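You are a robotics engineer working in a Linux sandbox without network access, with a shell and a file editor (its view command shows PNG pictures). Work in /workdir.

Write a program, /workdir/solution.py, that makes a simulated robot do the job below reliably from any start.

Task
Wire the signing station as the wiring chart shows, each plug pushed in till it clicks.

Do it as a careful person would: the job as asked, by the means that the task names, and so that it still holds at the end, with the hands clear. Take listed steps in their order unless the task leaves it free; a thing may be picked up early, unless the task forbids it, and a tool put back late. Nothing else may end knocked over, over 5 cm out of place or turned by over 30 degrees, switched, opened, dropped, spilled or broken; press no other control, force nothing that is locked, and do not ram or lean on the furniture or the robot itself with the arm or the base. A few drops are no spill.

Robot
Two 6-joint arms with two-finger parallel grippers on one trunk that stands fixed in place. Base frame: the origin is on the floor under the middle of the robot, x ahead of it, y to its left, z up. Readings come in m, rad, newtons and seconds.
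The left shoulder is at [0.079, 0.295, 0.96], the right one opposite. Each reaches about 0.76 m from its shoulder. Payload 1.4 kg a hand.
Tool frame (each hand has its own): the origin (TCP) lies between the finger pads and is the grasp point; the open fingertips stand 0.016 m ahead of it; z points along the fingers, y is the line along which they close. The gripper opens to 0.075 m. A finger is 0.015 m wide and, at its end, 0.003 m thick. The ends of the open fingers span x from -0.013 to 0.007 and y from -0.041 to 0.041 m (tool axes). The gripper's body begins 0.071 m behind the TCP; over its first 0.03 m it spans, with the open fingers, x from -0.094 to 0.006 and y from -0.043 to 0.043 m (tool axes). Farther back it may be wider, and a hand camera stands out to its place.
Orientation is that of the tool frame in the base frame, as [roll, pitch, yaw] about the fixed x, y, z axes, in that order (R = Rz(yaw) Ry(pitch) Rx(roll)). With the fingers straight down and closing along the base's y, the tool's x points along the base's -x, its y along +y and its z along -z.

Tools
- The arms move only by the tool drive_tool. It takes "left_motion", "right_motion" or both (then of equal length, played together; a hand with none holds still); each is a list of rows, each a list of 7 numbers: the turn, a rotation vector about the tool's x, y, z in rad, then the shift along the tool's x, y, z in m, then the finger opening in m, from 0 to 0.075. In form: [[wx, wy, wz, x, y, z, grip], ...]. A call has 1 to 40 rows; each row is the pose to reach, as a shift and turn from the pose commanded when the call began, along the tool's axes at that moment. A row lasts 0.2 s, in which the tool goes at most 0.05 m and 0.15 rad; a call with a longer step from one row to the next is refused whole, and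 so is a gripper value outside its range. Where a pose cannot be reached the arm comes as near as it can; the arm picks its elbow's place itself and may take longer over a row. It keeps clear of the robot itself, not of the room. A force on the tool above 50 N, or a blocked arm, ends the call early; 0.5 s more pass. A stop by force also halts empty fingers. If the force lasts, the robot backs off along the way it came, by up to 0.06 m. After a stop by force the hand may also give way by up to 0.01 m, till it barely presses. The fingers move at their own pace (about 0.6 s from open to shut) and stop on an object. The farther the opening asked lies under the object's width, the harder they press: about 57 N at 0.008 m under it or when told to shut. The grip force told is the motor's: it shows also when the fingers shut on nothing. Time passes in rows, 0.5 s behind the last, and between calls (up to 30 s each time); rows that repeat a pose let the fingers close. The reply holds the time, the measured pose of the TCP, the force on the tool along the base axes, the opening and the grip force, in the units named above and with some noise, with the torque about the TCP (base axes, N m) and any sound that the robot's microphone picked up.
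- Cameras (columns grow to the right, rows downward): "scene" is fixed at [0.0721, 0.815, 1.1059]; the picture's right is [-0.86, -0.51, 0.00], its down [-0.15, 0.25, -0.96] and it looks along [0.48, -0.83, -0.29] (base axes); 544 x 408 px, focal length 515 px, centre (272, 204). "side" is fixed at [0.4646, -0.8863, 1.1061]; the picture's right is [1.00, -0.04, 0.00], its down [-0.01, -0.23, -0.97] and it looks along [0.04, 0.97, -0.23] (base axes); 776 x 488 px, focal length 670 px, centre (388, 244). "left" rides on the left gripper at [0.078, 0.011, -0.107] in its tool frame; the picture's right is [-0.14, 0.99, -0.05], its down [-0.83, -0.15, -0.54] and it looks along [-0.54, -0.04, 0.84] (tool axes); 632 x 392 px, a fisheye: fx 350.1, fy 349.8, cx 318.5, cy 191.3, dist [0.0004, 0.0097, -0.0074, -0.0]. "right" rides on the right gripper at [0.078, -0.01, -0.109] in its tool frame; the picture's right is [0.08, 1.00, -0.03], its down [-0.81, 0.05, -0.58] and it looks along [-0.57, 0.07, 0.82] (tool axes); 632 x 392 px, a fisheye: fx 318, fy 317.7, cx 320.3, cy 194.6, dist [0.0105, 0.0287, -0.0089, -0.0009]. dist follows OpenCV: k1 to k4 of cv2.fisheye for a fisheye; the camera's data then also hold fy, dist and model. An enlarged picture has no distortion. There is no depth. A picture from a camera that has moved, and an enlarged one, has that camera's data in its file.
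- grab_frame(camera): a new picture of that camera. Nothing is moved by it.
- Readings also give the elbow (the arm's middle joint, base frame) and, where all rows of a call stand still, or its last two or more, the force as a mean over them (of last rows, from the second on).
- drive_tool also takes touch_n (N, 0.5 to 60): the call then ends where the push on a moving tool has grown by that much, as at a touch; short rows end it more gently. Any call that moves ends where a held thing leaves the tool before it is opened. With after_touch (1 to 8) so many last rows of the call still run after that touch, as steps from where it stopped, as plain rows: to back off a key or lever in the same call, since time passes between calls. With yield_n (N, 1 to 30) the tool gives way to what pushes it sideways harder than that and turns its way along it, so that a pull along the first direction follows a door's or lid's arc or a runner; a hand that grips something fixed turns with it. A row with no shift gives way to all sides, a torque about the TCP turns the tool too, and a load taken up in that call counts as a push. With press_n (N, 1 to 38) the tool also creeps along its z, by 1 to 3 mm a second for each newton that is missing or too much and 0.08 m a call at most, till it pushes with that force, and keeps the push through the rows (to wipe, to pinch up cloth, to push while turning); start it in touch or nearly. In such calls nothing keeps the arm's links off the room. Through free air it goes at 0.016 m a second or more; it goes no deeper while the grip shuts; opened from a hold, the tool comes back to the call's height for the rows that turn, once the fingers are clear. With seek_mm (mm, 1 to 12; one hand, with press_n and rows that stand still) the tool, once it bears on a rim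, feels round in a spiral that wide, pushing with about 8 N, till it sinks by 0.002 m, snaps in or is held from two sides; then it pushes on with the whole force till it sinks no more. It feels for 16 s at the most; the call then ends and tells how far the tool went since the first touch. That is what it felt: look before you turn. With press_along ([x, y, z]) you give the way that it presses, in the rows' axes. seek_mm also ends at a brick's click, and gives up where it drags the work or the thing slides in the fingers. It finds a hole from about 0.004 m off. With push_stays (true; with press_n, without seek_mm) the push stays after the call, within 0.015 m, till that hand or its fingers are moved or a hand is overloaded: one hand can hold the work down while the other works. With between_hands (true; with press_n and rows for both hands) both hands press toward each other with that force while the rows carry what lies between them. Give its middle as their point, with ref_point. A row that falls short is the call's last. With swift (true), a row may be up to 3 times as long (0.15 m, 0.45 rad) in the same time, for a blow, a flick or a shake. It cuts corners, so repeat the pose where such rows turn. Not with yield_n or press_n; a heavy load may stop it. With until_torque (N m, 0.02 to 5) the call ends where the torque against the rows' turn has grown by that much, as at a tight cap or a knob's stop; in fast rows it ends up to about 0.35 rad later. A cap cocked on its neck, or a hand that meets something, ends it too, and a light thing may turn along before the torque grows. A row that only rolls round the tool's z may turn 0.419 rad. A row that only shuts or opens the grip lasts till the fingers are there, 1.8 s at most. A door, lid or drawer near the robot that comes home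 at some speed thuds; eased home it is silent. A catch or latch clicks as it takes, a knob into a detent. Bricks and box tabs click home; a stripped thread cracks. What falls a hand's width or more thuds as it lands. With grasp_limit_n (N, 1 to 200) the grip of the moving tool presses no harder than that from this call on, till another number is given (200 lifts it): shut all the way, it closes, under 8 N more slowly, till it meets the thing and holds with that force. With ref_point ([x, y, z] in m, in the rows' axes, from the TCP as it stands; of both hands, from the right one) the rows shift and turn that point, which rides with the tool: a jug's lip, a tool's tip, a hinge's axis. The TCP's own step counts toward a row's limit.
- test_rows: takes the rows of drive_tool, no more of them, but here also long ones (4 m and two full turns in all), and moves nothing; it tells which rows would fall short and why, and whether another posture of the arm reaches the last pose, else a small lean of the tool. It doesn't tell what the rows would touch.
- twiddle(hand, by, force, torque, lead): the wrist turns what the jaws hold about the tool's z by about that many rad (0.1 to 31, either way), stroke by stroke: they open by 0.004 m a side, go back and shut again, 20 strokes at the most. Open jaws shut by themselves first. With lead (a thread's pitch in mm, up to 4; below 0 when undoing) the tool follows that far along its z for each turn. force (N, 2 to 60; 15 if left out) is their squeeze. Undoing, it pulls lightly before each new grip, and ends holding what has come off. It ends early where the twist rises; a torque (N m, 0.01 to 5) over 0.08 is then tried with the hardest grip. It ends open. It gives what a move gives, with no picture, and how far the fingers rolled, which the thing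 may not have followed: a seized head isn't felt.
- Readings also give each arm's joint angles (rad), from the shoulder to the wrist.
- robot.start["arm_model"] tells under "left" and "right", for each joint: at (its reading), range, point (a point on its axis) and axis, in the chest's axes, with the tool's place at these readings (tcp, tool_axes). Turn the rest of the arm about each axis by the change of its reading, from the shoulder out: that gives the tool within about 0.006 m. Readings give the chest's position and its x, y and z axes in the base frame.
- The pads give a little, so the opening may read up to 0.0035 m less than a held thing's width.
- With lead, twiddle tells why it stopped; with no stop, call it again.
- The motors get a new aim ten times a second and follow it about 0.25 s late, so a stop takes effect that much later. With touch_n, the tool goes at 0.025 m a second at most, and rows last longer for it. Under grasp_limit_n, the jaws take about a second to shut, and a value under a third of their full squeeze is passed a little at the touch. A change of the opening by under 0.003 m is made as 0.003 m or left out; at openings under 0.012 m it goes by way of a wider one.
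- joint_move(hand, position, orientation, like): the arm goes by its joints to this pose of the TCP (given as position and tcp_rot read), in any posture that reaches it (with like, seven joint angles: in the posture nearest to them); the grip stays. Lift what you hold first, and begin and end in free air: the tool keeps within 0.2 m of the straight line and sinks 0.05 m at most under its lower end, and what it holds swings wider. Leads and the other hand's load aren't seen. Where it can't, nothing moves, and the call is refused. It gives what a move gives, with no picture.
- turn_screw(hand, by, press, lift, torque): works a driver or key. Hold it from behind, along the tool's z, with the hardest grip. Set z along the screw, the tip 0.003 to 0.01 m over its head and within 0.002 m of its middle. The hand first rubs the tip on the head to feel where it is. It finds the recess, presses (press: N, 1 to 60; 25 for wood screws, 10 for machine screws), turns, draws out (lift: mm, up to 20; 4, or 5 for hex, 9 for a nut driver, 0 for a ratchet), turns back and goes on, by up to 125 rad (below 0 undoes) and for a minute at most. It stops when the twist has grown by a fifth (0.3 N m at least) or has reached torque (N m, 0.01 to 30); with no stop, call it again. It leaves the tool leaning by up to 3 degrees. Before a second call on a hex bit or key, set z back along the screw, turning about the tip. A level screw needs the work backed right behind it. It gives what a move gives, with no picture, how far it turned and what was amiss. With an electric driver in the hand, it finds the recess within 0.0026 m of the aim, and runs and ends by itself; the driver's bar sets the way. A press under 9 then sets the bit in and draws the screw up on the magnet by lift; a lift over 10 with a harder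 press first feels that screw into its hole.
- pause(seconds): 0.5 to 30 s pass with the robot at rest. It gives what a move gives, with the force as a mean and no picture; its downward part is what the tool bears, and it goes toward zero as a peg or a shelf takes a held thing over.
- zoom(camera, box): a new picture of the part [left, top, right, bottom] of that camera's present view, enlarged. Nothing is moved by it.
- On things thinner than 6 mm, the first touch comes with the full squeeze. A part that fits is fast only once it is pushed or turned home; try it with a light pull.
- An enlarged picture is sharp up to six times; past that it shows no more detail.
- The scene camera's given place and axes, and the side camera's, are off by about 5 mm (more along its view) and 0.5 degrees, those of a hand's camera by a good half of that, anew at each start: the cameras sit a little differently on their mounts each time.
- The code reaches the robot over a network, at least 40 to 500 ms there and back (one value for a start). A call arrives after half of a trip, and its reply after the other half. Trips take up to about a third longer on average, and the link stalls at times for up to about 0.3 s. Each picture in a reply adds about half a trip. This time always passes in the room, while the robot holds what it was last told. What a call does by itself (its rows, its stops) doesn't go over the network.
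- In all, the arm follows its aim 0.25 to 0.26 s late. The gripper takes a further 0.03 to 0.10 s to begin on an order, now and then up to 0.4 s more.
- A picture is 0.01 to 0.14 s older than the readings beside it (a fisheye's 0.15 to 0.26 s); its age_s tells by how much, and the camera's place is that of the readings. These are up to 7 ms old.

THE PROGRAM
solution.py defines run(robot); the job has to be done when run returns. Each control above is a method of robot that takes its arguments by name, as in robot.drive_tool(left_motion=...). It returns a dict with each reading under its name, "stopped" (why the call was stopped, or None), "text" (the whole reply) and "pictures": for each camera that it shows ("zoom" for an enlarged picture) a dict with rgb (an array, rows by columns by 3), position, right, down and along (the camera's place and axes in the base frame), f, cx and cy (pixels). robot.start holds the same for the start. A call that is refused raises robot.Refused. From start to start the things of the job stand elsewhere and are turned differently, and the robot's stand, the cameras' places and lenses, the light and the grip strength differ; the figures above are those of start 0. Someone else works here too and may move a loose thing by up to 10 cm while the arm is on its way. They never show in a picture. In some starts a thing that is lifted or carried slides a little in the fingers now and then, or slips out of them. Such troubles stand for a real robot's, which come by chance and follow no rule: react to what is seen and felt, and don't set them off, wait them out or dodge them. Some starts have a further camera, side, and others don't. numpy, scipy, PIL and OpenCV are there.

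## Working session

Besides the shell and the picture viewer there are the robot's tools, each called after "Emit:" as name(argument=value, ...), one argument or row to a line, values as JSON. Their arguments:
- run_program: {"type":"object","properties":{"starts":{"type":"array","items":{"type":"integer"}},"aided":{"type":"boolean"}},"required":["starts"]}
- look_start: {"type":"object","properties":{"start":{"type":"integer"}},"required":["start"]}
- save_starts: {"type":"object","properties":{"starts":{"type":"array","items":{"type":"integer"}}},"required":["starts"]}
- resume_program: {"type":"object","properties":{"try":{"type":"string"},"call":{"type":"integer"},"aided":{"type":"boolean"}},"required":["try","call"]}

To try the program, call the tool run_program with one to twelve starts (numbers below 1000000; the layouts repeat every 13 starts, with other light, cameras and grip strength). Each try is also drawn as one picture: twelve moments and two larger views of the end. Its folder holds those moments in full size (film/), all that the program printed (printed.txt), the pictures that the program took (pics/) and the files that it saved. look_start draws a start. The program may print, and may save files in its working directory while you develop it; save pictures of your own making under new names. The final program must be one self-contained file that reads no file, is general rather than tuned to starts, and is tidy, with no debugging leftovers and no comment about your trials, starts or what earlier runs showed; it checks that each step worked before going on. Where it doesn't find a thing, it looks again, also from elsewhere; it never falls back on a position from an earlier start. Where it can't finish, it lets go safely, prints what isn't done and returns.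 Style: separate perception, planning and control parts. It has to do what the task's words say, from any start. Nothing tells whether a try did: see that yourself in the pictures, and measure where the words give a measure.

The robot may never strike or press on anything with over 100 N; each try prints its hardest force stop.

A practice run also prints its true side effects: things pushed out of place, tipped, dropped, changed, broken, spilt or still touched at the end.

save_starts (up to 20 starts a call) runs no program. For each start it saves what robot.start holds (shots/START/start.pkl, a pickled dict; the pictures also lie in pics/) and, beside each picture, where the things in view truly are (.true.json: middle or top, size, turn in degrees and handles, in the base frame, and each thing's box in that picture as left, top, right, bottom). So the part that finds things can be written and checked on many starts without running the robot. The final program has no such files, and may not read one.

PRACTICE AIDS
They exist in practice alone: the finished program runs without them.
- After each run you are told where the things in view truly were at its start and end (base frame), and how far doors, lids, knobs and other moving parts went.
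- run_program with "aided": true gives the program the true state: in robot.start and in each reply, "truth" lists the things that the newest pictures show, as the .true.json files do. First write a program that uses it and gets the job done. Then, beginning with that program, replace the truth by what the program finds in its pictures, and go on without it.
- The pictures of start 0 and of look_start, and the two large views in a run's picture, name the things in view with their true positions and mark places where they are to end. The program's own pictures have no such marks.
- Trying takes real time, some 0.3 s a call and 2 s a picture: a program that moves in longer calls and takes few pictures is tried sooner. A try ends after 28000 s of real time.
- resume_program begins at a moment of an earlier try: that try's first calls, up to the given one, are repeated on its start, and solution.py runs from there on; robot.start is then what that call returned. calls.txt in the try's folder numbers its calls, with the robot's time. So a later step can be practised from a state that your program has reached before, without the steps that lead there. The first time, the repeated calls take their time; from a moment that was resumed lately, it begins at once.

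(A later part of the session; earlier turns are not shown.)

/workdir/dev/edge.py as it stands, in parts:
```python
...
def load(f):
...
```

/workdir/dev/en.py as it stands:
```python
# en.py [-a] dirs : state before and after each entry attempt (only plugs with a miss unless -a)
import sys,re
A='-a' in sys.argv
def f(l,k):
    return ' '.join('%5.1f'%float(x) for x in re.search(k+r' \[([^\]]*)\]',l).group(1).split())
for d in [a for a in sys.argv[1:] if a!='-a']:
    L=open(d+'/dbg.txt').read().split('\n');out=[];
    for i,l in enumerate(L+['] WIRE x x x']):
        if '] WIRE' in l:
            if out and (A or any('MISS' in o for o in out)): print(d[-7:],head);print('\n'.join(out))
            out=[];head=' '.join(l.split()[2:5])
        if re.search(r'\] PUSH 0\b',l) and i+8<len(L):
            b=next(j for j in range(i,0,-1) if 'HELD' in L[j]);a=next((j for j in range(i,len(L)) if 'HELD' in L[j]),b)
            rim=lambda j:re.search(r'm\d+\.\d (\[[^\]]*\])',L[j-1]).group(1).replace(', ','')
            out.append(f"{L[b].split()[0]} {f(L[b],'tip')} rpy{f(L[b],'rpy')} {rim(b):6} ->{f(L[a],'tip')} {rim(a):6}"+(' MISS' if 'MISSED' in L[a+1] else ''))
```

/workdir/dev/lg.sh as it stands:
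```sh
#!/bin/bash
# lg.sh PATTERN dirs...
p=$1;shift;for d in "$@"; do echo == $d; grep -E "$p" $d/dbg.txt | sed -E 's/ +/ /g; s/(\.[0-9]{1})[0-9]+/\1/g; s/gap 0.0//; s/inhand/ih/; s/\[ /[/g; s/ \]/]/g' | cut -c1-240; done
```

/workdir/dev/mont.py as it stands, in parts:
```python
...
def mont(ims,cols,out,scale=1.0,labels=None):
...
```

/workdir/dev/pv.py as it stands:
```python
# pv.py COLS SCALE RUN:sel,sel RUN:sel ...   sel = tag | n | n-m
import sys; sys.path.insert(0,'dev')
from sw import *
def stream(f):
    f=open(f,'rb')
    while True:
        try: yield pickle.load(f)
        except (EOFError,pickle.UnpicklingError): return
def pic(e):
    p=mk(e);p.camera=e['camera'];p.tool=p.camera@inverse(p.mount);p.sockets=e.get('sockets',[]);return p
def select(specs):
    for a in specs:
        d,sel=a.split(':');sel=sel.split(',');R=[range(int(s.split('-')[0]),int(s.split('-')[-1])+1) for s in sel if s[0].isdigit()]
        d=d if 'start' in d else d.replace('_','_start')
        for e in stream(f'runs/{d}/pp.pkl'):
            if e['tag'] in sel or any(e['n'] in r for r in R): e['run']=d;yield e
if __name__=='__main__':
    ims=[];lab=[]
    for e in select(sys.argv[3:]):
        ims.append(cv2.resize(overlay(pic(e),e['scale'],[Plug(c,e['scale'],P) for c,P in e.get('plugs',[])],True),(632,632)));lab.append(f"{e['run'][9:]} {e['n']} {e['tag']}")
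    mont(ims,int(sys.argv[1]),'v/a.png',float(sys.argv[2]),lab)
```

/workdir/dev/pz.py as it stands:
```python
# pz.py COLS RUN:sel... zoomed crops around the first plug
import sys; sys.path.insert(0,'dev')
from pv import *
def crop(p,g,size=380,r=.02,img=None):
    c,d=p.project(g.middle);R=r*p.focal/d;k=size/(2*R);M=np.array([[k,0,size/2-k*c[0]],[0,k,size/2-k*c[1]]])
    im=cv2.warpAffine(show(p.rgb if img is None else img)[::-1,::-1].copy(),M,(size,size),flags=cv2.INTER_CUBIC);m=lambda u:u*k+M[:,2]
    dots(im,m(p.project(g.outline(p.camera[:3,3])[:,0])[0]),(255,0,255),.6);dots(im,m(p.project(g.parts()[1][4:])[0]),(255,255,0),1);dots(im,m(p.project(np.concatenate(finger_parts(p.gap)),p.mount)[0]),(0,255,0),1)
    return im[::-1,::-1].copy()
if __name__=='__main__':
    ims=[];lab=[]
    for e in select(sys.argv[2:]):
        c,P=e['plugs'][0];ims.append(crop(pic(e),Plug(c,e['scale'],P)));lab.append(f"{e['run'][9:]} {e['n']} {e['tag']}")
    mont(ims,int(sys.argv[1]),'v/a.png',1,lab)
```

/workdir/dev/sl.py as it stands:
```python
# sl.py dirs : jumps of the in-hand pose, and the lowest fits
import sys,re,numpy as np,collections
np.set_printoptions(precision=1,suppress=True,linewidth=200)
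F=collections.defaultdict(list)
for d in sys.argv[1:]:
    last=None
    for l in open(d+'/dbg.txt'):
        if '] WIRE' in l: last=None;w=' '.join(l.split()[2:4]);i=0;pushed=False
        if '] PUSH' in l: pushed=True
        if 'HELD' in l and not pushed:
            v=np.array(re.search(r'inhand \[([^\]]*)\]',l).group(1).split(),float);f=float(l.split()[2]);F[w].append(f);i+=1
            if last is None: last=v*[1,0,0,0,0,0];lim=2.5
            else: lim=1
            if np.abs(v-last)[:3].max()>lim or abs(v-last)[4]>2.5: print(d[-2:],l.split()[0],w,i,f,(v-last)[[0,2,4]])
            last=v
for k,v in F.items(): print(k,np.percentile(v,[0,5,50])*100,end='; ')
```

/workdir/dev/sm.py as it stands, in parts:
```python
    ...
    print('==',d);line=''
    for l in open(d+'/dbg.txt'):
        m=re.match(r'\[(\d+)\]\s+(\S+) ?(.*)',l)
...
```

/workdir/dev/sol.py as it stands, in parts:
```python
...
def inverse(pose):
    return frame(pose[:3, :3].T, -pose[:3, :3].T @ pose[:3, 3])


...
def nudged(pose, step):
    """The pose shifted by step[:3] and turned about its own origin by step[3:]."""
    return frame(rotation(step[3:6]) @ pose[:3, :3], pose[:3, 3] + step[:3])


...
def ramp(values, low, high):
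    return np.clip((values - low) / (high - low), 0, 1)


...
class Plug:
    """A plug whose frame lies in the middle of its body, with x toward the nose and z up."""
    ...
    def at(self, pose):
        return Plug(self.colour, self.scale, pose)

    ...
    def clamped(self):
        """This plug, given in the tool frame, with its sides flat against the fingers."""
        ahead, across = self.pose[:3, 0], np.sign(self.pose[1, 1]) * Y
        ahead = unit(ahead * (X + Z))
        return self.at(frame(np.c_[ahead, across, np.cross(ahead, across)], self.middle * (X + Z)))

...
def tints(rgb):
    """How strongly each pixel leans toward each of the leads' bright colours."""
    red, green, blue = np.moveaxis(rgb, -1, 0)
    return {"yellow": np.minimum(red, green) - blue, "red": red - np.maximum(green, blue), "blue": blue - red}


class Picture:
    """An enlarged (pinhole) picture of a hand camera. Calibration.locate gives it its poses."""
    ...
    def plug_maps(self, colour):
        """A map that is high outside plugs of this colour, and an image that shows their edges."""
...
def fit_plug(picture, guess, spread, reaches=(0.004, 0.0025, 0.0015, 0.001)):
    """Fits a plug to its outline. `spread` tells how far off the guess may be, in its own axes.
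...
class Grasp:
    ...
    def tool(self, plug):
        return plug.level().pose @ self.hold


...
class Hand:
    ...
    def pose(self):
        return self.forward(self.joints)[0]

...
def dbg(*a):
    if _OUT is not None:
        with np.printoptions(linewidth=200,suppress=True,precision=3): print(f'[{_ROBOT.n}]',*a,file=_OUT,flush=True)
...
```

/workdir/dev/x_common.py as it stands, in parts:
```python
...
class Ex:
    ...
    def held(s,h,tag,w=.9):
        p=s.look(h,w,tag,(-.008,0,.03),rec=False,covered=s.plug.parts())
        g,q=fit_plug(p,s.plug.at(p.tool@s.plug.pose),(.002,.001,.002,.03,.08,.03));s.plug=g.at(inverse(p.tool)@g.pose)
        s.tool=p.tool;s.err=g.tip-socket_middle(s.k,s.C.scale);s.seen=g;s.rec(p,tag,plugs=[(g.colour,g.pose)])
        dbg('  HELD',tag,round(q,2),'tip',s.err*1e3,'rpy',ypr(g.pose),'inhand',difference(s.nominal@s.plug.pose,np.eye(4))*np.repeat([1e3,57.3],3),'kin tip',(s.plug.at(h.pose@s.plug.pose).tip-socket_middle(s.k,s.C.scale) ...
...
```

Emit:
run_program(
  starts=[27,28,30,31,36,39,42,45,46,47],
)

```text
start 27: the program ran to its end; ended at 833 s after 432 calls; force stops 0; side effects: none; picture: runs/024_start27/film.png
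truly, at the start (base frame, m): white lead middle [0.256, 0.164, 0.744]; white plug middle [0.418, 0.098, 0.747], turned -89.0 degrees; white plug middle [0.32, 0.322, 0.747], turned -72.0 degrees; yellow lead middle [0.395, 0.176, 0.745]; yellow plug middle [0.466, 0.181, 0.748], turned -35.0 degrees; yellow plug middle [0.444, 0.23, 0.748], turned -88.0 degrees; red lead middle [0.311, -0.232, 0.745]; red plug middle [0.367, -0.066, 0.748], turned -79.0 degrees; red plug middle [0.451, -0.286, 0.747], turned -39.0 degrees; blue lead middle [0.337, -0.089, 0.745]; blue plug middle [0.43, -0.057, 0.749], turned -110.0 degrees; blue plug middle [0.376, -0.178, 0.749], turned -127.0 degrees; tumbler middle [0.514, 0.541, 0.788], turned 145.0 degrees
truly, at the end (base frame, m): white lead middle [0.362, 0.169, 0.755]; white plug middle [0.493, 0.057, 0.779], turned -81.0 degrees; white plug middle [0.444, 0.345, 0.779], turned -81.0 degrees; yellow lead middle [0.407, 0.147, 0.772]; yellow plug middle [0.485, 0.104, 0.78], turned -80.0 degrees; yellow plug middle [0.467, 0.212, 0.78], turned -81.0 degrees; red lead middle [0.412, -0.162, 0.756]; red plug middle [0.501, 0.01, 0.78], turned -81.0 degrees; red plug middle [0.548, -0.27, 0.779], turned -80.0 degrees; blue lead middle [0.449, -0.106, 0.77]; blue plug middle [0.511, -0.036, 0.78], turned -79.0 degrees; blue plug middle [0.528, -0.148, 0.78], turned -81.0 degrees; tumbler middle [0.514, 0.541, 0.788], turned 145.0 degrees
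All plugs have clicked home.

start 28: the program ran to its end; ended at 849 s after 439 calls; force stops 0; side effects: none; picture: runs/024_start28/film.png
truly, at the start (base frame, m): white lead middle [0.317, 0.135, 0.752]; white plug middle [0.321, -0.05, 0.755], turned -141.0 degrees; white plug middle [0.446, 0.152, 0.755], turned -144.0 degrees; yellow lead middle [0.361, 0.065, 0.752]; yellow plug middle [0.388, -0.006, 0.755], turned -113.0 degrees; yellow plug middle [0.429, 0.04, 0.755], turned -160.0 degrees; red lead middle [0.261, -0.211, 0.752]; red plug middle [0.43, -0.128, 0.755], turned -104.0 degrees; red plug middle [0.318, -0.387, 0.755], turned -130.0 degrees; blue lead middle [0.376, -0.233, 0.753]; blue plug middle [0.456, -0.243, 0.756], turned -135.0 degrees; blue plug middle [0.403, -0.325, 0.756], turned -147.0 degrees; tumbler middle [0.645, -0.429, 0.796], turned 89.0 degrees
truly, at the end (base frame, m): white lead middle [0.406, 0.061, 0.762]; white plug middle [0.475, -0.106, 0.787], turned -102.0 degrees; white plug middle [0.535, 0.18, 0.787], turned -102.0 degrees; yellow lead middle [0.428, 0.008, 0.779]; yellow plug middle [0.484, -0.061, 0.787], turned -101.0 degrees; yellow plug middle [0.506, 0.048, 0.786], turned -102.0 degrees; red lead middle [0.323, -0.27, 0.763]; red plug middle [0.465, -0.151, 0.786], turned -102.0 degrees; red plug middle [0.406, -0.43, 0.786], turned -102.0 degrees; blue lead middle [0.375, -0.239, 0.779]; blue plug middle [0.457, -0.197, 0.787], turned -102.0 degrees; blue plug middle [0.433, -0.309, 0.787], turned -104.0 degrees
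All plugs have clicked home.

start 30: the program ran to its end; ended at 626 s after 351 calls; force stops 0; side effects: none; picture: runs/024_start30/film.png
truly, at the start (base frame, m): white lead middle [0.271, 0.286, 0.749]; white plug middle [0.464, 0.259, 0.752], turned -60.0 degrees; white plug middle [0.296, 0.428, 0.752], turned -79.0 degrees; yellow lead middle [0.324, 0.274, 0.749]; yellow plug middle [0.404, 0.304, 0.752], turned -32.0 degrees; yellow plug middle [0.329, 0.36, 0.752], turned -39.0 degrees; red lead middle [0.297, -0.041, 0.749]; red plug middle [0.329, 0.098, 0.752], turned -94.0 degrees; red plug middle [0.485, -0.179, 0.752], turned -105.0 degrees; blue lead middle [0.385, 0.048, 0.749]; blue plug middle [0.456, 0.074, 0.753], turned -112.0 degrees; blue plug middle [0.46, 0.015, 0.753], turned -75.0 degrees; oven cleaner can middle [0.559, -0.354, 0.854], turned -18.0 degrees
truly, at the end (base frame, m): white lead middle [0.365, 0.291, 0.76]; white plug middle [0.509, 0.178, 0.785], turned -78.0 degrees; white plug middle [0.449, 0.462, 0.784], turned -77.0 degrees; yellow lead middle [0.418, 0.263, 0.779]; yellow plug middle [0.499, 0.226, 0.785], turned -78.0 degrees; yellow plug middle [0.477, 0.33, 0.785], turned -78.0 degrees; red lead middle [0.436, -0.033, 0.761]; red plug middle [0.519, 0.13, 0.785], turned -78.0 degrees; red plug middle [0.578, -0.147, 0.785], turned -77.0 degrees; blue lead middle [0.471, 0.013, 0.777]; blue plug middle [0.531, 0.083, 0.785], turned -78.0 degrees; blue plug middle [0.554, -0.026, 0.785], turned -77.0 degrees; oven cleaner can middle [0.559, -0.354, 0.854], turned -18.0 degrees; vacuum flask middle [0.625, 0.572, 0.879], turned 99.0 degrees
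All plugs have clicked home.

start 31: the program ran to its end; ended at 649 s after 364 calls; force stops 0; side effects: none; picture: runs/024_start31/film.png
truly, at the start (base frame, m): white lead middle [0.445, 0.165, 0.751]; white plug middle [0.458, 0.0, 0.754], turned -120.0 degrees; white plug middle [0.544, 0.257, 0.754], turned -109.0 degrees; yellow lead middle [0.337, 0.107, 0.752]; yellow plug middle [0.363, 0.023, 0.755], turned -145.0 degrees; yellow plug middle [0.414, 0.085, 0.755], turned -136.0 degrees; red lead middle [0.252, -0.175, 0.751]; red plug middle [0.442, -0.093, 0.754], turned -102.0 degrees; red plug middle [0.262, -0.369, 0.754], turned -131.0 degrees; blue lead middle [0.348, -0.242, 0.752]; blue plug middle [0.422, -0.291, 0.756], turned -162.0 degrees; blue plug middle [0.339, -0.325, 0.756], turned -143.0 degrees
truly, at the end (base frame, m): white lead middle [0.447, 0.087, 0.765]; white plug middle [0.494, -0.089, 0.788], turned -103.0 degrees; white plug middle [0.561, 0.193, 0.788], turned -103.0 degrees; yellow lead middle [0.448, 0.026, 0.781]; yellow plug middle [0.506, -0.042, 0.788], turned -103.0 degrees; yellow plug middle [0.53, 0.062, 0.788], turned -103.0 degrees; red lead middle [0.338, -0.244, 0.764]; red plug middle [0.483, -0.136, 0.788], turned -103.0 degrees; red plug middle [0.418, -0.413, 0.788], turned -104.0 degrees; blue lead middle [0.389, -0.222, 0.781]; blue plug middle [0.474, -0.185, 0.788], turned -103.0 degrees; blue plug middle [0.447, -0.293, 0.788], turned -103.0 degrees
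All plugs have clicked home.

start 36: the program ran to its end; ended at 667 s after 372 calls; force stops 0; side effects: none; picture: runs/024_start36/film.png
truly, at the start (base frame, m): white lead middle [0.276, 0.159, 0.741]; white plug middle [0.412, 0.004, 0.744], turned -105.0 degrees; white plug middle [0.378, 0.267, 0.744], turned -114.0 degrees; yellow lead middle [0.279, 0.124, 0.742]; yellow plug middle [0.363, 0.09, 0.745], turned -86.0 degrees; yellow plug middle [0.33, 0.203, 0.745], turned -61.0 degrees; red lead middle [0.245, -0.234, 0.741]; red plug middle [0.306, -0.074, 0.744], turned -111.0 degrees; red plug middle [0.381, -0.426, 0.744], turned -120.0 degrees; blue lead middle [0.338, -0.209, 0.742]; blue plug middle [0.405, -0.176, 0.746], turned -120.0 degrees; blue plug middle [0.41, -0.243, 0.746], turned -67.0 degrees; wiring chart middle [0.747, -0.064, 0.898], turned -89.0 degrees
truly, at the end (base frame, m): white lead middle [0.362, 0.108, 0.752]; white plug middle [0.479, -0.032, 0.777], turned -90.0 degrees; white plug middle [0.478, 0.259, 0.776], turned -90.0 degrees; yellow lead middle [0.408, 0.068, 0.771]; yellow plug middle [0.479, 0.017, 0.778], turned -90.0 degrees; yellow plug middle [0.479, 0.124, 0.778], turned -90.0 degrees; red lead middle [0.362, -0.232, 0.753]; red plug middle [0.479, -0.08, 0.777], turned -90.0 degrees; red plug middle [0.48, -0.364, 0.777], turned -90.0 degrees; blue lead middle [0.409, -0.188, 0.768]; blue plug middle [0.482, -0.13, 0.778], turned -90.0 degrees; blue plug middle [0.482, -0.242, 0.778], turned -88.0 degrees
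All plugs have clicked home.

start 39: the program ran to its end; ended at 606 s after 339 calls; force stops 0; side effects: none; picture: runs/024_start39/film.png
truly, at the start (base frame, m): white lead middle [0.279, 0.134, 0.741]; white plug middle [0.427, 0.011, 0.743], turned -75.0 degrees; white plug middle [0.336, 0.352, 0.743], turned -42.0 degrees; yellow lead middle [0.378, 0.26, 0.741]; yellow plug middle [0.427, 0.187, 0.744], turned -107.0 degrees; yellow plug middle [0.465, 0.301, 0.744], turned -96.0 degrees; red lead middle [0.358, -0.11, 0.74]; red plug middle [0.407, 0.068, 0.743], turned -65.0 degrees; red plug middle [0.525, -0.189, 0.743], turned -65.0 degrees; blue lead middle [0.413, -0.105, 0.741]; blue plug middle [0.449, -0.012, 0.745], turned -52.0 degrees; blue plug middle [0.497, -0.116, 0.745], turned -50.0 degrees
truly, at the end (base frame, m): white lead middle [0.39, 0.24, 0.752]; white plug middle [0.535, 0.12, 0.776], turned -79.0 degrees; white plug middle [0.477, 0.405, 0.776], turned -78.0 degrees; yellow lead middle [0.445, 0.207, 0.771]; yellow plug middle [0.526, 0.168, 0.777], turned -79.0 degrees; yellow plug middle [0.504, 0.273, 0.777], turned -78.0 degrees; red lead middle [0.46, -0.088, 0.754]; red plug middle [0.545, 0.073, 0.777], turned -78.0 degrees; red plug middle [0.602, -0.205, 0.777], turned -79.0 degrees; blue lead middle [0.497, -0.044, 0.768]; blue plug middle [0.557, 0.026, 0.777], turned -78.0 degrees; blue plug middle [0.579, -0.085, 0.777], turned -77.0 degrees
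All plugs have clicked home.

start 42: the program ran to its end; ended at 781 s after 400 calls; force stops 0; side effects: none; picture: runs/024_start42/film.png
truly, at the start (base frame, m): white lead middle [0.287, 0.313, 0.739]; white plug middle [0.444, 0.196, 0.742], turned -87.0 degrees; white plug middle [0.374, 0.437, 0.742], turned -93.0 degrees; yellow lead middle [0.349, 0.331, 0.739]; yellow plug middle [0.424, 0.301, 0.742], turned -72.0 degrees; yellow plug middle [0.416, 0.397, 0.742], turned -71.0 degrees; red lead middle [0.431, 0.01, 0.739]; red plug middle [0.54, 0.151, 0.742], turned -132.0 degrees; red plug middle [0.505, -0.142, 0.742], turned -67.0 degrees; blue lead middle [0.458, -0.016, 0.741]; blue plug middle [0.523, 0.021, 0.743], turned -105.0 degrees; blue plug middle [0.537, -0.031, 0.743], turned -62.0 degrees; toilet cleaner bottle middle [0.681, -0.33, 0.87], turned -167.0 degrees
truly, at the end (base frame, m): white lead middle [0.386, 0.3, 0.752]; white plug middle [0.533, 0.185, 0.776], turned -76.0 degrees; white plug middle [0.463, 0.467, 0.777], turned -76.0 degrees; yellow lead middle [0.439, 0.268, 0.769]; yellow plug middle [0.521, 0.233, 0.776], turned -76.0 degrees; yellow plug middle [0.496, 0.335, 0.776], turned -76.0 degrees; red lead middle [0.463, -0.03, 0.752]; red plug middle [0.546, 0.137, 0.776], turned -76.0 degrees; red plug middle [0.614, -0.138, 0.776], turned -75.0 degrees; blue lead middle [0.501, 0.017, 0.768]; blue plug middle [0.56, 0.089, 0.776], turned -76.0 degrees; blue plug middle [0.586, -0.018, 0.776], turned -76.0 degrees; tumbler middle [0.392, 0.667, 0.782], turned 18.0 degrees
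All plugs have clicked home.

start 45: the program ran to its end; ended at 671 s after 354 calls; force stops 0; side effects: none; picture: runs/024_start45/film.png
truly, at the start (base frame, m): white lead middle [0.212, 0.267, 0.736]; white plug middle [0.338, 0.156, 0.739], turned -69.0 degrees; white plug middle [0.31, 0.381, 0.739], turned -118.0 degrees; yellow lead middle [0.34, 0.265, 0.737]; yellow plug middle [0.417, 0.251, 0.74], turned -64.0 degrees; yellow plug middle [0.403, 0.305, 0.74], turned -99.0 degrees; red lead middle [0.323, -0.102, 0.736]; red plug middle [0.39, 0.048, 0.739], turned -80.0 degrees; red plug middle [0.491, -0.182, 0.739], turned -73.0 degrees; blue lead middle [0.371, -0.074, 0.737]; blue plug middle [0.42, 0.0, 0.741], turned -80.0 degrees; blue plug middle [0.462, -0.106, 0.741], turned -74.0 degrees
truly, at the end (base frame, m): white lead middle [0.348, 0.268, 0.748]; white plug middle [0.485, 0.147, 0.774], turned -82.0 degrees; white plug middle [0.444, 0.434, 0.773], turned -81.0 degrees; yellow lead middle [0.399, 0.238, 0.768]; yellow plug middle [0.478, 0.196, 0.774], turned -82.0 degrees; yellow plug middle [0.463, 0.3, 0.774], turned -82.0 degrees; red lead middle [0.396, -0.058, 0.749]; red plug middle [0.492, 0.097, 0.774], turned -82.0 degrees; red plug middle [0.532, -0.183, 0.774], turned -82.0 degrees; blue lead middle [0.436, -0.018, 0.765]; blue plug middle [0.501, 0.048, 0.773], turned -82.0 degrees; blue plug middle [0.516, -0.061, 0.774], turned -82.0 degrees; cream cleaner middle [0.475, 0.645, 0.841], turned -36.0 degrees
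All plugs have clicked home.

start 46: the program ran to its end; ended at 633 s after 359 calls; force stops 0; side effects: none; picture: runs/024_start46/film.png
truly, at the start (base frame, m): white lead middle [0.322, 0.366, 0.747]; white plug middle [0.339, 0.183, 0.75], turned -111.0 degrees; white plug middle [0.484, 0.415, 0.75], turned -152.0 degrees; yellow lead middle [0.355, 0.306, 0.747]; yellow plug middle [0.397, 0.239, 0.75], turned -104.0 degrees; yellow plug middle [0.448, 0.327, 0.75], turned -108.0 degrees; red lead middle [0.306, -0.072, 0.747]; red plug middle [0.402, 0.119, 0.75], turned -61.0 degrees; red plug middle [0.408, -0.155, 0.75], turned -42.0 degrees; blue lead middle [0.351, 0.027, 0.748]; blue plug middle [0.443, 0.037, 0.751], turned -122.0 degrees; blue plug middle [0.384, -0.059, 0.751], turned -120.0 degrees
truly, at the end (base frame, m): white lead middle [0.374, 0.285, 0.758]; white plug middle [0.507, 0.157, 0.783], turned -84.0 degrees; white plug middle [0.478, 0.447, 0.782], turned -84.0 degrees; yellow lead middle [0.426, 0.252, 0.778]; yellow plug middle [0.502, 0.205, 0.783], turned -85.0 degrees; yellow plug middle [0.491, 0.313, 0.783], turned -84.0 degrees; red lead middle [0.41, -0.04, 0.76]; red plug middle [0.512, 0.11, 0.783], turned -84.0 degrees; red plug middle [0.54, -0.173, 0.783], turned -84.0 degrees; blue lead middle [0.452, -0.001, 0.775]; blue plug middle [0.518, 0.062, 0.783], turned -84.0 degrees; blue plug middle [0.529, -0.05, 0.782], turned -84.0 degrees
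All plugs have clicked home.

start 47: the program ran to its end; ended at 564 s after 349 calls; force stops 0; side effects: none; picture: runs/024_start47/film.png
truly, at the start (base frame, m): white lead middle [0.272, 0.192, 0.746]; white plug middle [0.436, 0.103, 0.749], turned -99.0 degrees; white plug middle [0.35, 0.341, 0.748], turned -72.0 degrees; yellow lead middle [0.37, 0.151, 0.746]; yellow plug middle [0.419, 0.057, 0.749], turned -124.0 degrees; yellow plug middle [0.449, 0.204, 0.749], turned -98.0 degrees; red lead middle [0.261, -0.156, 0.745]; red plug middle [0.319, -0.013, 0.748], turned -76.0 degrees; red plug middle [0.44, -0.217, 0.748], turned -73.0 degrees; blue lead middle [0.363, -0.123, 0.746]; blue plug middle [0.451, -0.072, 0.75], turned -90.0 degrees; blue plug middle [0.419, -0.195, 0.75], turned -100.0 degrees
truly, at the end (base frame, m): white lead middle [0.374, 0.175, 0.756]; white plug middle [0.497, 0.043, 0.781], turned -86.0 degrees; white plug middle [0.476, 0.333, 0.781], turned -85.0 degrees; yellow lead middle [0.418, 0.14, 0.772]; yellow plug middle [0.493, 0.091, 0.78], turned -86.0 degrees; yellow plug middle [0.485, 0.198, 0.781], turned -86.0 degrees; red lead middle [0.394, -0.154, 0.757]; red plug middle [0.5, -0.005, 0.781], turned -86.0 degrees; red plug middle [0.521, -0.288, 0.781], turned -86.0 degrees; blue lead middle [0.437, -0.114, 0.773]; blue plug middle [0.506, -0.053, 0.781], turned -86.0 degrees; blue plug middle [0.513, -0.166, 0.781], turned -85.0 degrees
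All plugs have clicked home.
```

```bash
cd /workdir && export OMP_NUM_THREADS=1 OPENBLAS_NUM_THREADS=1; cp -r dev/src dev/src_024; python dev/sm.py runs/024_* | grep -v '^S' ; python dev/en.py runs/024_*; python dev/sl.py runs/024_*
```

```text
== runs/024_start27
57 SHIFT yellow 2 l p8.0 c-0.5 [-0.021 0.152] [-0.085 0.102] (1.8) s sS2:2 S1:2 
75 WIRE yellow 1 l p8.0 c-0.8 ttd(-0.8)h9 snap@w1 h s-0.1 s sS2:1 
196 SHIFT red 4 l p8.0 c2.3 [-0.12 -0.084] [-0.085 -0.034] (2.1)S6:1  s sS4:2 
218 SHIFT red 4 l p7.1 c0.9 [-0.105 -0.078] [-0.085 -0.028] (1.8)S6:1  s sS4:2 
240 SHIFT red 4 l p4.7 c2.5 [-0.096 -0.061] [-0.085 -0.024] (2.1)S6:1 
255 WIRE blue 6 r p8.0 c-0.8 ttd(-0.5)h6 snap@w1 h s-0.6S7:2 
324 WIRE white 0 l p8.0 c-0.8 ttd(-1.1)h5 snap@w1 h s-1.1 s sS4:1 
360 SHIFT red 4 r p8.0 c2.5 [-0.096 -0.158] [-0.115 -0.038] (1.8) s sS4:1 
== runs/024_start28
58 WIRE yellow 2 r p8.0 c-0.8 tttd(-1.0)h9Xh9Xh4 snap@s0 h s-0.0S5:2 
137 SHIFT blue 5 r p8.0 c-0.2 [-0.007 -0.115] [-0.085 -0.07 ] (2.2) s sS5:2 S6:2 
155 WIRE blue 6 r p8.0 c-0.8 ttd(-0.5)h4 snap@w2 h s-0.0 s sS5:1 
190 WIRE blue 5 r p8.0 c-0.8 ttd(-0.7)h9 snap@w1 h s0.3S4:2 
299 WIRE white 3 r p8.0 c-0.8 tttdd(-0.7)h9Xh11Xh4 snap@s0 h s-0.1S0:1 
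== runs/024_start30
288 SHIFT white 0 l p8.0 c-1.7 [-0.173 0.315] [-0.085 0.315] (16.8) s sS0:1 
== runs/024_start31
161 WIRE blue 5 r p8.0 c-0.8 ttd(-0.4)h5 snap@w1 h s0.5S6:1 
257 SHIFT red 7 r p8.0 c-1.7 [-0.177 -0.303] [-0.085 -0.307] (16.8) s sS7:1 
== runs/024_start36
23 WIRE white 3 r p8.0 c-0.8 ttd(-0.9)h13 snap@w4 h s-2.2S2:2 
151 WIRE blue 6 r p8.0 c-0.8 ttd(-0.7)h12 snap@w1 h s0.2S5:1 
198 WIRE blue 5 r p8.0 c-0.8 ttd(-0.7)h5 snap@w1 h s0.5S4:2 r21
== runs/024_start39
121 SHIFT blue 5 l p4.1 c-0.5 [-0.107 -0.065] [-0.075 -0.103] (4.9) s sS5:1 S3:1 S3:2 
248 WIRE red 7 r p8.0 c-0.8 ttd(-0.7)h5 snap@w1 h s1.2S0:1 
282 WIRE white 0 l p8.0 c-0.8 ttd(-0.7)h10 snap@s0 h s0.2 s0.2 s-0.2 s-0.3 s-1.7 s-0.6 s-0.5 s-0.4 s1.5
== runs/024_start42
24 SHIFT red 4 l p8.0 c-0.2 [-0.019 -0.011] [-0.085 -0.025] (1.8)S2:2 S3:2 
40 WIRE white 3 l p8.0 c-0.8 ttd(-0.7)h9 snap@w1 h s0.2S2:2 S1:2 
196 WIRE blue 6 r p8.0 c-0.8 ttd(-0.6)h <207:the plug is not seen in the fingers> S5:2 
217 WIRE blue 5 l p8.0 c-0.8 tttd(-0.6)h8 snap@w1 h s0.3 s sS6:1 
261 WIRE blue 6 r p8.0 c-0.8 tttd(-0.6)h6 snap@w2 h s-0.2S7:1 
300 WIRE red 7 r p8.0 c-0.8 tttd(-0.7)h6 snap@w1 h s0.8S0:1 
338 WIRE white 0 l p8.0 c-0.8 ttd(-0.7)h10 snap@w2 h s1.2 s1.4 s-0.1 s-0.2 s-0.7 s-0.5 s-0.2 s-0.3 s0.8
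== runs/024_start45
287 SHIFT white 0 l p8.0 c-1.7 [-0.154 0.282] [-0.085 0.315] (17.0) s sS0:1 
== runs/024_start46
55 WIRE yellow 2 l p8.0 c-0.8 ttd(-0.9)h6 snap@w1 h s0.5S5:2 
128 WIRE blue 6 r p8.0 c-0.8 ttd(-0.5)h6Xh6 snap@s0 h s-0.7S4:2 
286 SHIFT white 0 l p8.0 c-0.5 [-0.02 0.278] [-0.085 0.315] (2.3) s sS0:1 
302 WIRE white 0 l p8.0 c-0.8 ttd(-0.8)h10 snap@s0 h s-0.5 s-0.4 s-0.1 s0.1 s-0.7 s-0.5 s-0.5 s-0.7 s0.5
== runs/024_start47
22 WIRE white 3 l p8.0 c-0.8 ttd(-0.7)h10 snap@s0 h s-0.6S2:2 S1:2 
104 WIRE yellow 2 l p3.7 c0.0 ttdd(-0.8)h5Xhhh snap@s0 h s-0.5S5:2 
start28 yellow 2 right
[83]  -3.1   0.3   0.8 rpy -0.0  -0.3   0.1 [234]  ->  0.9   0.2  -7.5 [23]   MISS
[107]  -2.4   0.9  -1.6 rpy -0.1   0.0  -0.3 [234]  ->  0.8   3.1  -8.0 [23]   MISS
[121]  -2.7   0.3   1.5 rpy -0.2   0.0   0.1 [234]  ->  3.6   0.1   0.4 [34]  
start28 white 3 right
[326]  -1.9   0.4   0.3 rpy -0.2   0.4  -0.1 [3]    -> -0.5   2.6 -11.1 [3]    MISS
[354]  -0.8  -0.5  -2.2 rpy -0.1   0.1  -0.0 [3]    -> -1.0   0.2 -12.0 [3]    MISS
[366]  -0.7   0.1   1.3 rpy  0.2   0.1   0.2 []     ->  2.2  -0.4   0.9 []    
start46 blue 6 right
[145]  -0.9   0.3  -0.2 rpy -0.1  -0.1   0.0 [6]    ->  2.5  -0.8  -4.6 [6]    MISS
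[163]  -1.8  -0.4  -0.9 rpy -0.2  -0.0  -0.2 [6]    -> 13.9   0.1   0.0 []    
start47 yellow 2 left
[121]  -2.3  -0.4  -0.2 rpy -0.0   0.1   0.0 [24]   ->  2.0  -1.3  -5.5 [24]   MISS
[133]  -1.3   0.0  -1.5 rpy -0.2   0.2  -0.2 [24]   -> 10.5  -0.1   0.2 [4]   
30 [205] red 4 1 0.98 [ 0.   0.1 -4.5]
31 [320] white 0 2 0.9 [ 0.1  0.9 -5.6]
31 [322] white 0 3 0.86 [-0.4 -0.5  3.7]
31 [324] white 0 4 0.93 [-0.3 -0.5  3.4]
36 [263] red 4 1 1.0 [ 0.  -1.9 -4.3]
47 [246] red 4 1 1.0 [ 0.  -1.7 -4.1]
white 3 [ 76.   88.2 100. ]; yellow 1 [85.  89.8 98. ]; yellow 2 [89.  91.7 98. ]; blue 5 [ 72.  94. 100.]; blue 6 [ 68.  93. 100.]; red 7 [ 93.  97. 100.]; white 0 [ 75.  90. 100.]; red 4 [ 93.  97. 100.]; 
```

```bash
cd /workdir && export OMP_NUM_THREADS=1 OPENBLAS_NUM_THREADS=1; python dev/sm.py -a runs/024_start27 | sed -n 3,8p | cut -c1-60; python dev/pv.py 4 0.5 024_27:155-160,194-200,239,359-364 024_42:204-207
```

```text
22 WIRE white 3 l p8.0 c-0.8 tttd(-1.1)h6 snap@s0 h s-0.6S2:
57 SHIFT yellow 2 l p8.0 c-0.5 [-0.021 0.152] [-0.085 0.102]
75 WIRE yellow 1 l p8.0 c-0.8 ttd(-0.8)h9 snap@w1 h s-0.1 s 
118 WIRE yellow 2 l p8.0 c-0.8 ttdd(-0.8)h9 snap@s0 h s-0.2S
160 WIRE blue 5 r p8.0 c-0.8 ttd(-0.5)h6 snap@s0 h s-0.3S6:1
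196 SHIFT red 4 l p8.0 c2.3 [-0.12 -0.084] [-0.085 -0.034] (
```

View /workdir/v/a.png

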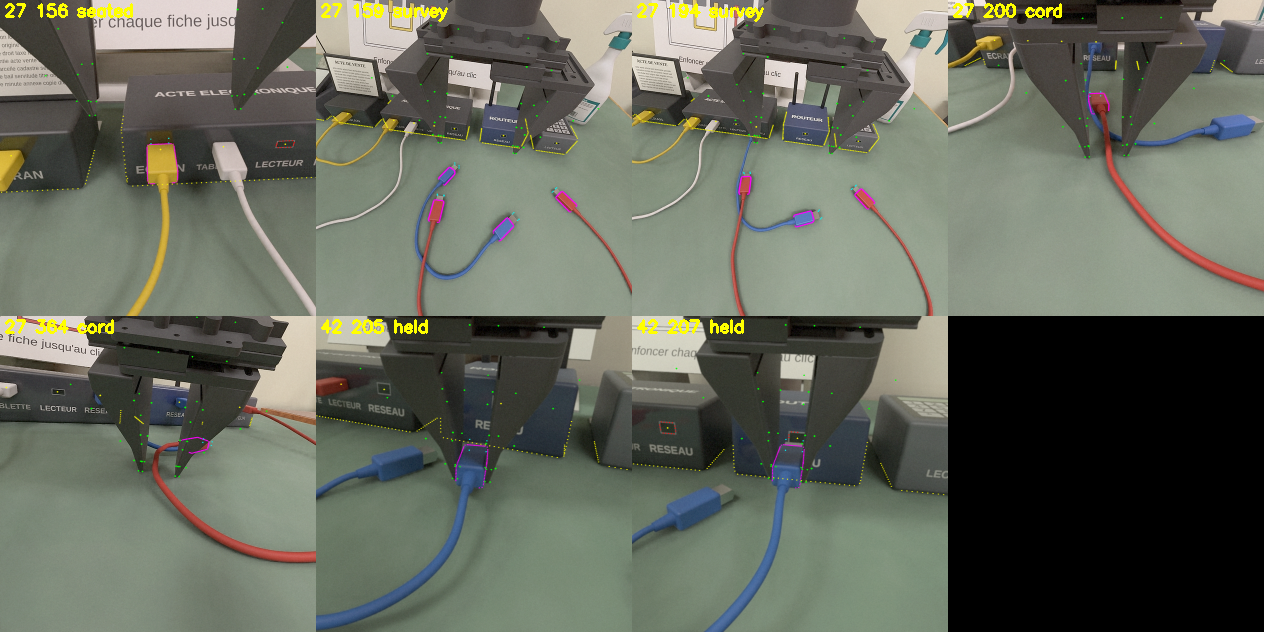

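```bash
cd /workdir && export OMP_NUM_THREADS=1 OPENBLAS_NUM_THREADS=1; rm v/a.png; cat > dev/bm.py <<'E'
# bm.py sel... : crop, map and detail of the first plug
import sys,glob; sys.path.insert(0,'dev')
from pz import *
ims=[];lab=[]
for e in select(sys.argv[1:]):
    p=pic(e);c,P=e['plugs'][0];g=Plug(c,e['scale'],P);f=fit_plug(p,g,(0.0004, 0.001, 0.0005, 0.008, 0.06, 0.008),(.001,))[1];m,d=p.plug_maps(c)
    ims.append(np.vstack([crop(p,g,220),crop(p,g,220,img=np.repeat(255*(1-m[...,None]),3,2))]));lab.append(f"{e['run'][-2:]} {e['n']} {f:.2f}")
mont(ims,len(ims),'v/a.png',1,lab)
E
python dev/bm.py 024_42:205,207,276 024_31:318,320
```

```text
(no output)
```

View /workdir/v/a.png

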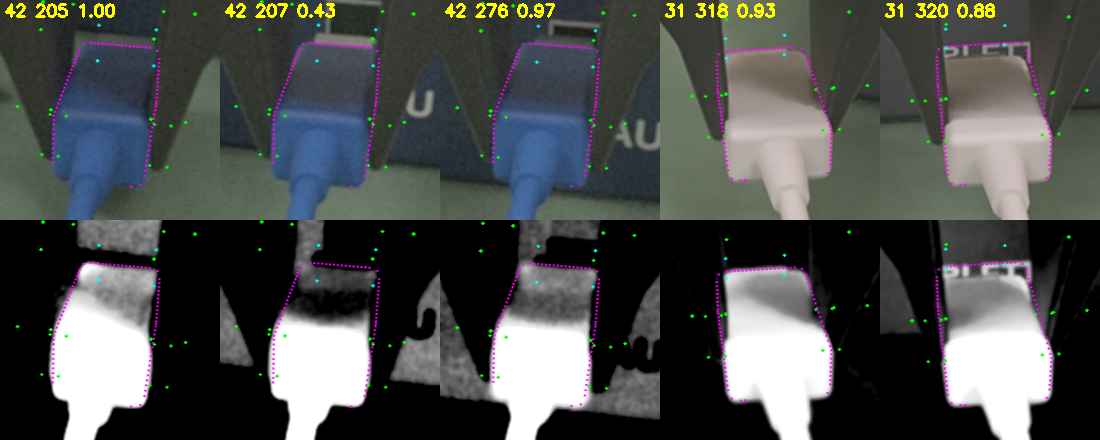

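```bash
cd /workdir && export OMP_NUM_THREADS=1 OPENBLAS_NUM_THREADS=1; cat > dev/hs.py <<'E'
# collect held sequences (first three looks) of blue and white plugs with the settled in-hand pose
import sys,glob,re; sys.path.insert(0,'dev')
from pz import *
S=[]
for d in sorted(glob.glob('runs/02[234]_*')):
    push=[int(l[1:l.index(']')]) for l in open(d+'/dbg.txt') if '] PUSH' in l];seq=[]
    for e in stream(d+'/pp.pkl'):
        if e['n']>450: break
        if e['tag']=='held': e['run']=d[7:8]+d[-3:];seq.append(e)
        elif seq:
            first=min([n for n in push if n>seq[0]['n']]+[9999]);seq=[x for x in seq if x['n']<first]
            c,P=seq[-1]['plugs'][0]
            if len(seq)>=3 and c in('blue','white'):
                l=seq[-1];S.append((seq[1:3],l['mount']@inverse(l['camera'])@P))
            seq=[]
pickle.dump(S,open('/tmp/held.pkl','wb'));print(len(S))
E
python dev/hs.py; cat > dev/hs2.py <<'E'
import sys,glob; sys.path.insert(0,'dev')
from pz import *
S=pickle.load(open('/tmp/held.pkl','rb'));old=Picture.plug_maps;SP=np.array((0.0004, 0.001, 0.0005, 0.008, 0.06, 0.008))
def track(picture,guess,spread,b1,b2):
    plug, fitting = fit_plug(picture, guess, spread, (0.0015, 0.0012, 0.001))
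    for step in np.r_[np.zeros((1, 6)), np.eye(6)[::2], -np.eye(6)[::2]] * (0.005, 0.004, 0.004, 0.2, 0.25, 0.2):
        enough, wider, better = (0.7, 2, b2) if step.any() else (0.85, 1, b1)
        if fitting > enough: break
        other = fit_plug(picture, guess.at(guess.pose @ nudged(np.eye(4), step)), wider * np.asarray(spread))
        plug, fitting = other if other[1] > fitting + better else (plug, fitting)
    return plug,fitting
col=sys.argv[1]
V=[(None,.03,.1),(None,.12,.2)]+([((.08,.45),.12,.2),((.05,.3),.12,.2)] if col=='blue' else [(None,.08,.15)])
R={v:[] for v in V};slips=[(0,0,0,0,0,0),(0,0,0,0,.1,0),(0,0,0,0,-.1,0),(0,0,-.002,0,0,0),(-.003,0,0,0,0,0)]
for seq,ih in S:
    if seq[0]['plugs'][0][0]!=col: continue
    for e in seq:
        p=pic(e);true=Plug(col,e['scale'],p.tool@Plug(col,e['scale'],ih).clamped().pose);m0=old(p,col)
        for v in V:
            m=m0 if v[0] is None else (1-(p.colours[col]+ramp(tints(p.balanced)[col]/(p.balanced.max(2)+.05),*v[0]))/2,m0[1]);p.plug_maps=lambda c:m;r=[]
            for s in slips:
                g,f=track(p,true.at(true.pose@nudged(np.eye(4),-np.array(s))),SP,*v[1:]);r.append((f,np.linalg.norm((g.tip-true.tip)[1:])*1e3))
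            R[v].append(r)
for v in V:
    r=np.array(R[v]);print(col,v,len(r),'minfit %.2f'%r[:,0,0].min(),'err>1mm',(r[:,:,1]>1).sum(0),'>2mm',(r[:,:,1]>2).sum(0))
E
(python dev/hs2.py blue & python dev/hs2.py white; wait)
```

```text
87
white (None, 0.03, 0.1) 82 minfit 0.76 err>1mm [ 2  4  2 22 37] >2mm [1 1 1 3 6]
white (None, 0.12, 0.2) 82 minfit 0.76 err>1mm [ 2  5  2 27 49] >2mm [ 1  1  1  3 19]
white (None, 0.08, 0.15) 82 minfit 0.76 err>1mm [ 2  4  2 25 38] >2mm [1 1 1 3 8]
blue (None, 0.03, 0.1) 92 minfit 0.70 err>1mm [ 0  0  0 88 86] >2mm [ 0  0  0  1 83]
blue (None, 0.12, 0.2) 92 minfit 0.68 err>1mm [ 0  0  0 90 89] >2mm [ 0  0  0  2 85]
blue ((0.08, 0.45), 0.12, 0.2) 92 minfit 0.86 err>1mm [ 0  2  0 87 89] >2mm [ 0  2  0  8 85]
blue ((0.05, 0.3), 0.12, 0.2) 92 minfit 0.83 err>1mm [ 0  8  0 90 87] >2mm [ 0  8  0 17 81]
```

```bash
cd /workdir && export OMP_NUM_THREADS=1 OPENBLAS_NUM_THREADS=1; python dev/en2.py runs/024_* && cat > dev/en3.py <<'E'
import pickle,numpy as np
O=pickle.load(open('dev/entries.pkl','rb'))
f=lambda p:'|'.join(' '.join('%4.1f'%x for x in v) for v in p)
for o in O:
    if o['miss']: print(o['d'],o['n'],o['k'],o['side'][0],f(o['path']))
for s in ('left','right'):
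    P=np.array([o['path']-o['path'][0]*(np.arange(len(o['path']))[:,None]==1) for o in O if not o['miss'] and o['side']==s])
    print(s,len(P),'\n  mean',f(P.mean(0)),'\n  std ',f(P.std(0)))
E
python dev/en3.py; dev/lg.sh '^\[3[012].\] +HELD' runs/024_start28 | sed -E 's/rpy.*kin/kin/'
```

```text
28 84 2 r -3.1  0.3  0.8| 1.0  1.8  0.7| 1.5  1.7  1.1| 2.5  1.1  1.1| 3.7 -0.2 -6.9| 1.1  0.3 -7.0
28 108 2 r -2.4  0.9 -1.6| 1.0  2.9 -0.9| 1.5  2.7 -0.9| 2.6  2.4 -0.6| 3.8  2.4 -7.2| 0.9  2.9 -7.4
28 327 3 r -1.9  0.4  0.3|-0.1  2.4 -1.2| 0.2  2.2 -1.1| 1.6  1.9 -0.9| 2.6  1.9 -10.5| 0.1  2.2 -10.2
28 355 3 r -0.8 -0.5 -2.2|-0.6 -0.3 -2.8|-0.1 -0.3 -2.7| 0.9 -0.8 -2.5| 2.2 -0.3 -12.4|-0.4 -0.0 -11.3
46 146 6 r -0.9  0.3 -0.2| 0.5 -0.2  0.9| 3.3 -1.9  1.0| 4.4 -3.0  1.5| 5.6 -3.2 -3.1| 3.0 -1.0 -4.2
47 122 2 l -2.3 -0.4 -0.2| 0.2 -0.6  0.1| 2.3 -1.5  1.7| 3.5 -1.1  1.1| 5.1  0.1 -3.4| 2.4 -1.0 -5.2
left 47 
  mean -1.6 -0.1 -0.1| 2.1 -0.1  0.2| 1.7 -0.1  0.5| 3.9  0.3  1.1| 7.9  0.9  1.8| 5.4  0.2  0.5 
  std   0.6  0.3  0.5| 0.9  0.5  0.6| 1.0  0.5  0.6| 1.4  0.6  0.4| 2.8  0.8  0.6| 2.7  0.7  0.5
right 33 
  mean -1.6  0.0  0.1| 2.5  0.3  0.3| 2.6  0.1  0.7| 4.8 -0.3  1.0| 9.5 -0.5  1.6| 7.2  0.6  0.5 
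  std   0.8  0.3  0.5| 1.2  0.6  0.7| 1.1  0.5  0.6| 1.6  0.6  0.6| 3.1  0.9  0.6| 3.1  0.7  0.5
== runs/024_start28
[312] HELD 1.0 tip [-163.6 0.4 -10.3] kin [-163.6 0.4 -10.3] F [0.4 -0.1 -1.5]
[314] HELD 1.0 tip [-25.2 -2.4 -3.0] kin [-25.1 -3.2 -3.3] F [0.5 0.1 0.8]
[316] HELD 1.0 tip [-2.6 -0.3 0.8] kin [-2.5 -0.7 0.7] F [-3.0 -1.6 0.5]
[318] HELD 1.0 tip [-0.0 2.4 0.9] kin [0.0 2.5 1.0] F [-1.8 -1.9 1.2]
[320] HELD 1.0 tip [0.0 -0.6 1.0] kin [0.1 -0.7 1.0] F [-2.5 -0.1 2.6]
[322] HELD 1.0 tip [-1.9 -1.2 -0.1] kin [-1.6 -1.6 -0.1] F [-3.1 -2.4 0.9]
[324] HELD 1.0 tip [-3.9 -1.1 -0.8] kin [-3.8 -1.6 -0.9] F [-2.7 -2.1 1.3]
[326] HELD 1.0 tip [-1.9 0.3 0.3] kin [-1.7 -0.1 0.1] F [-3.4 -2.5 0.1]
```

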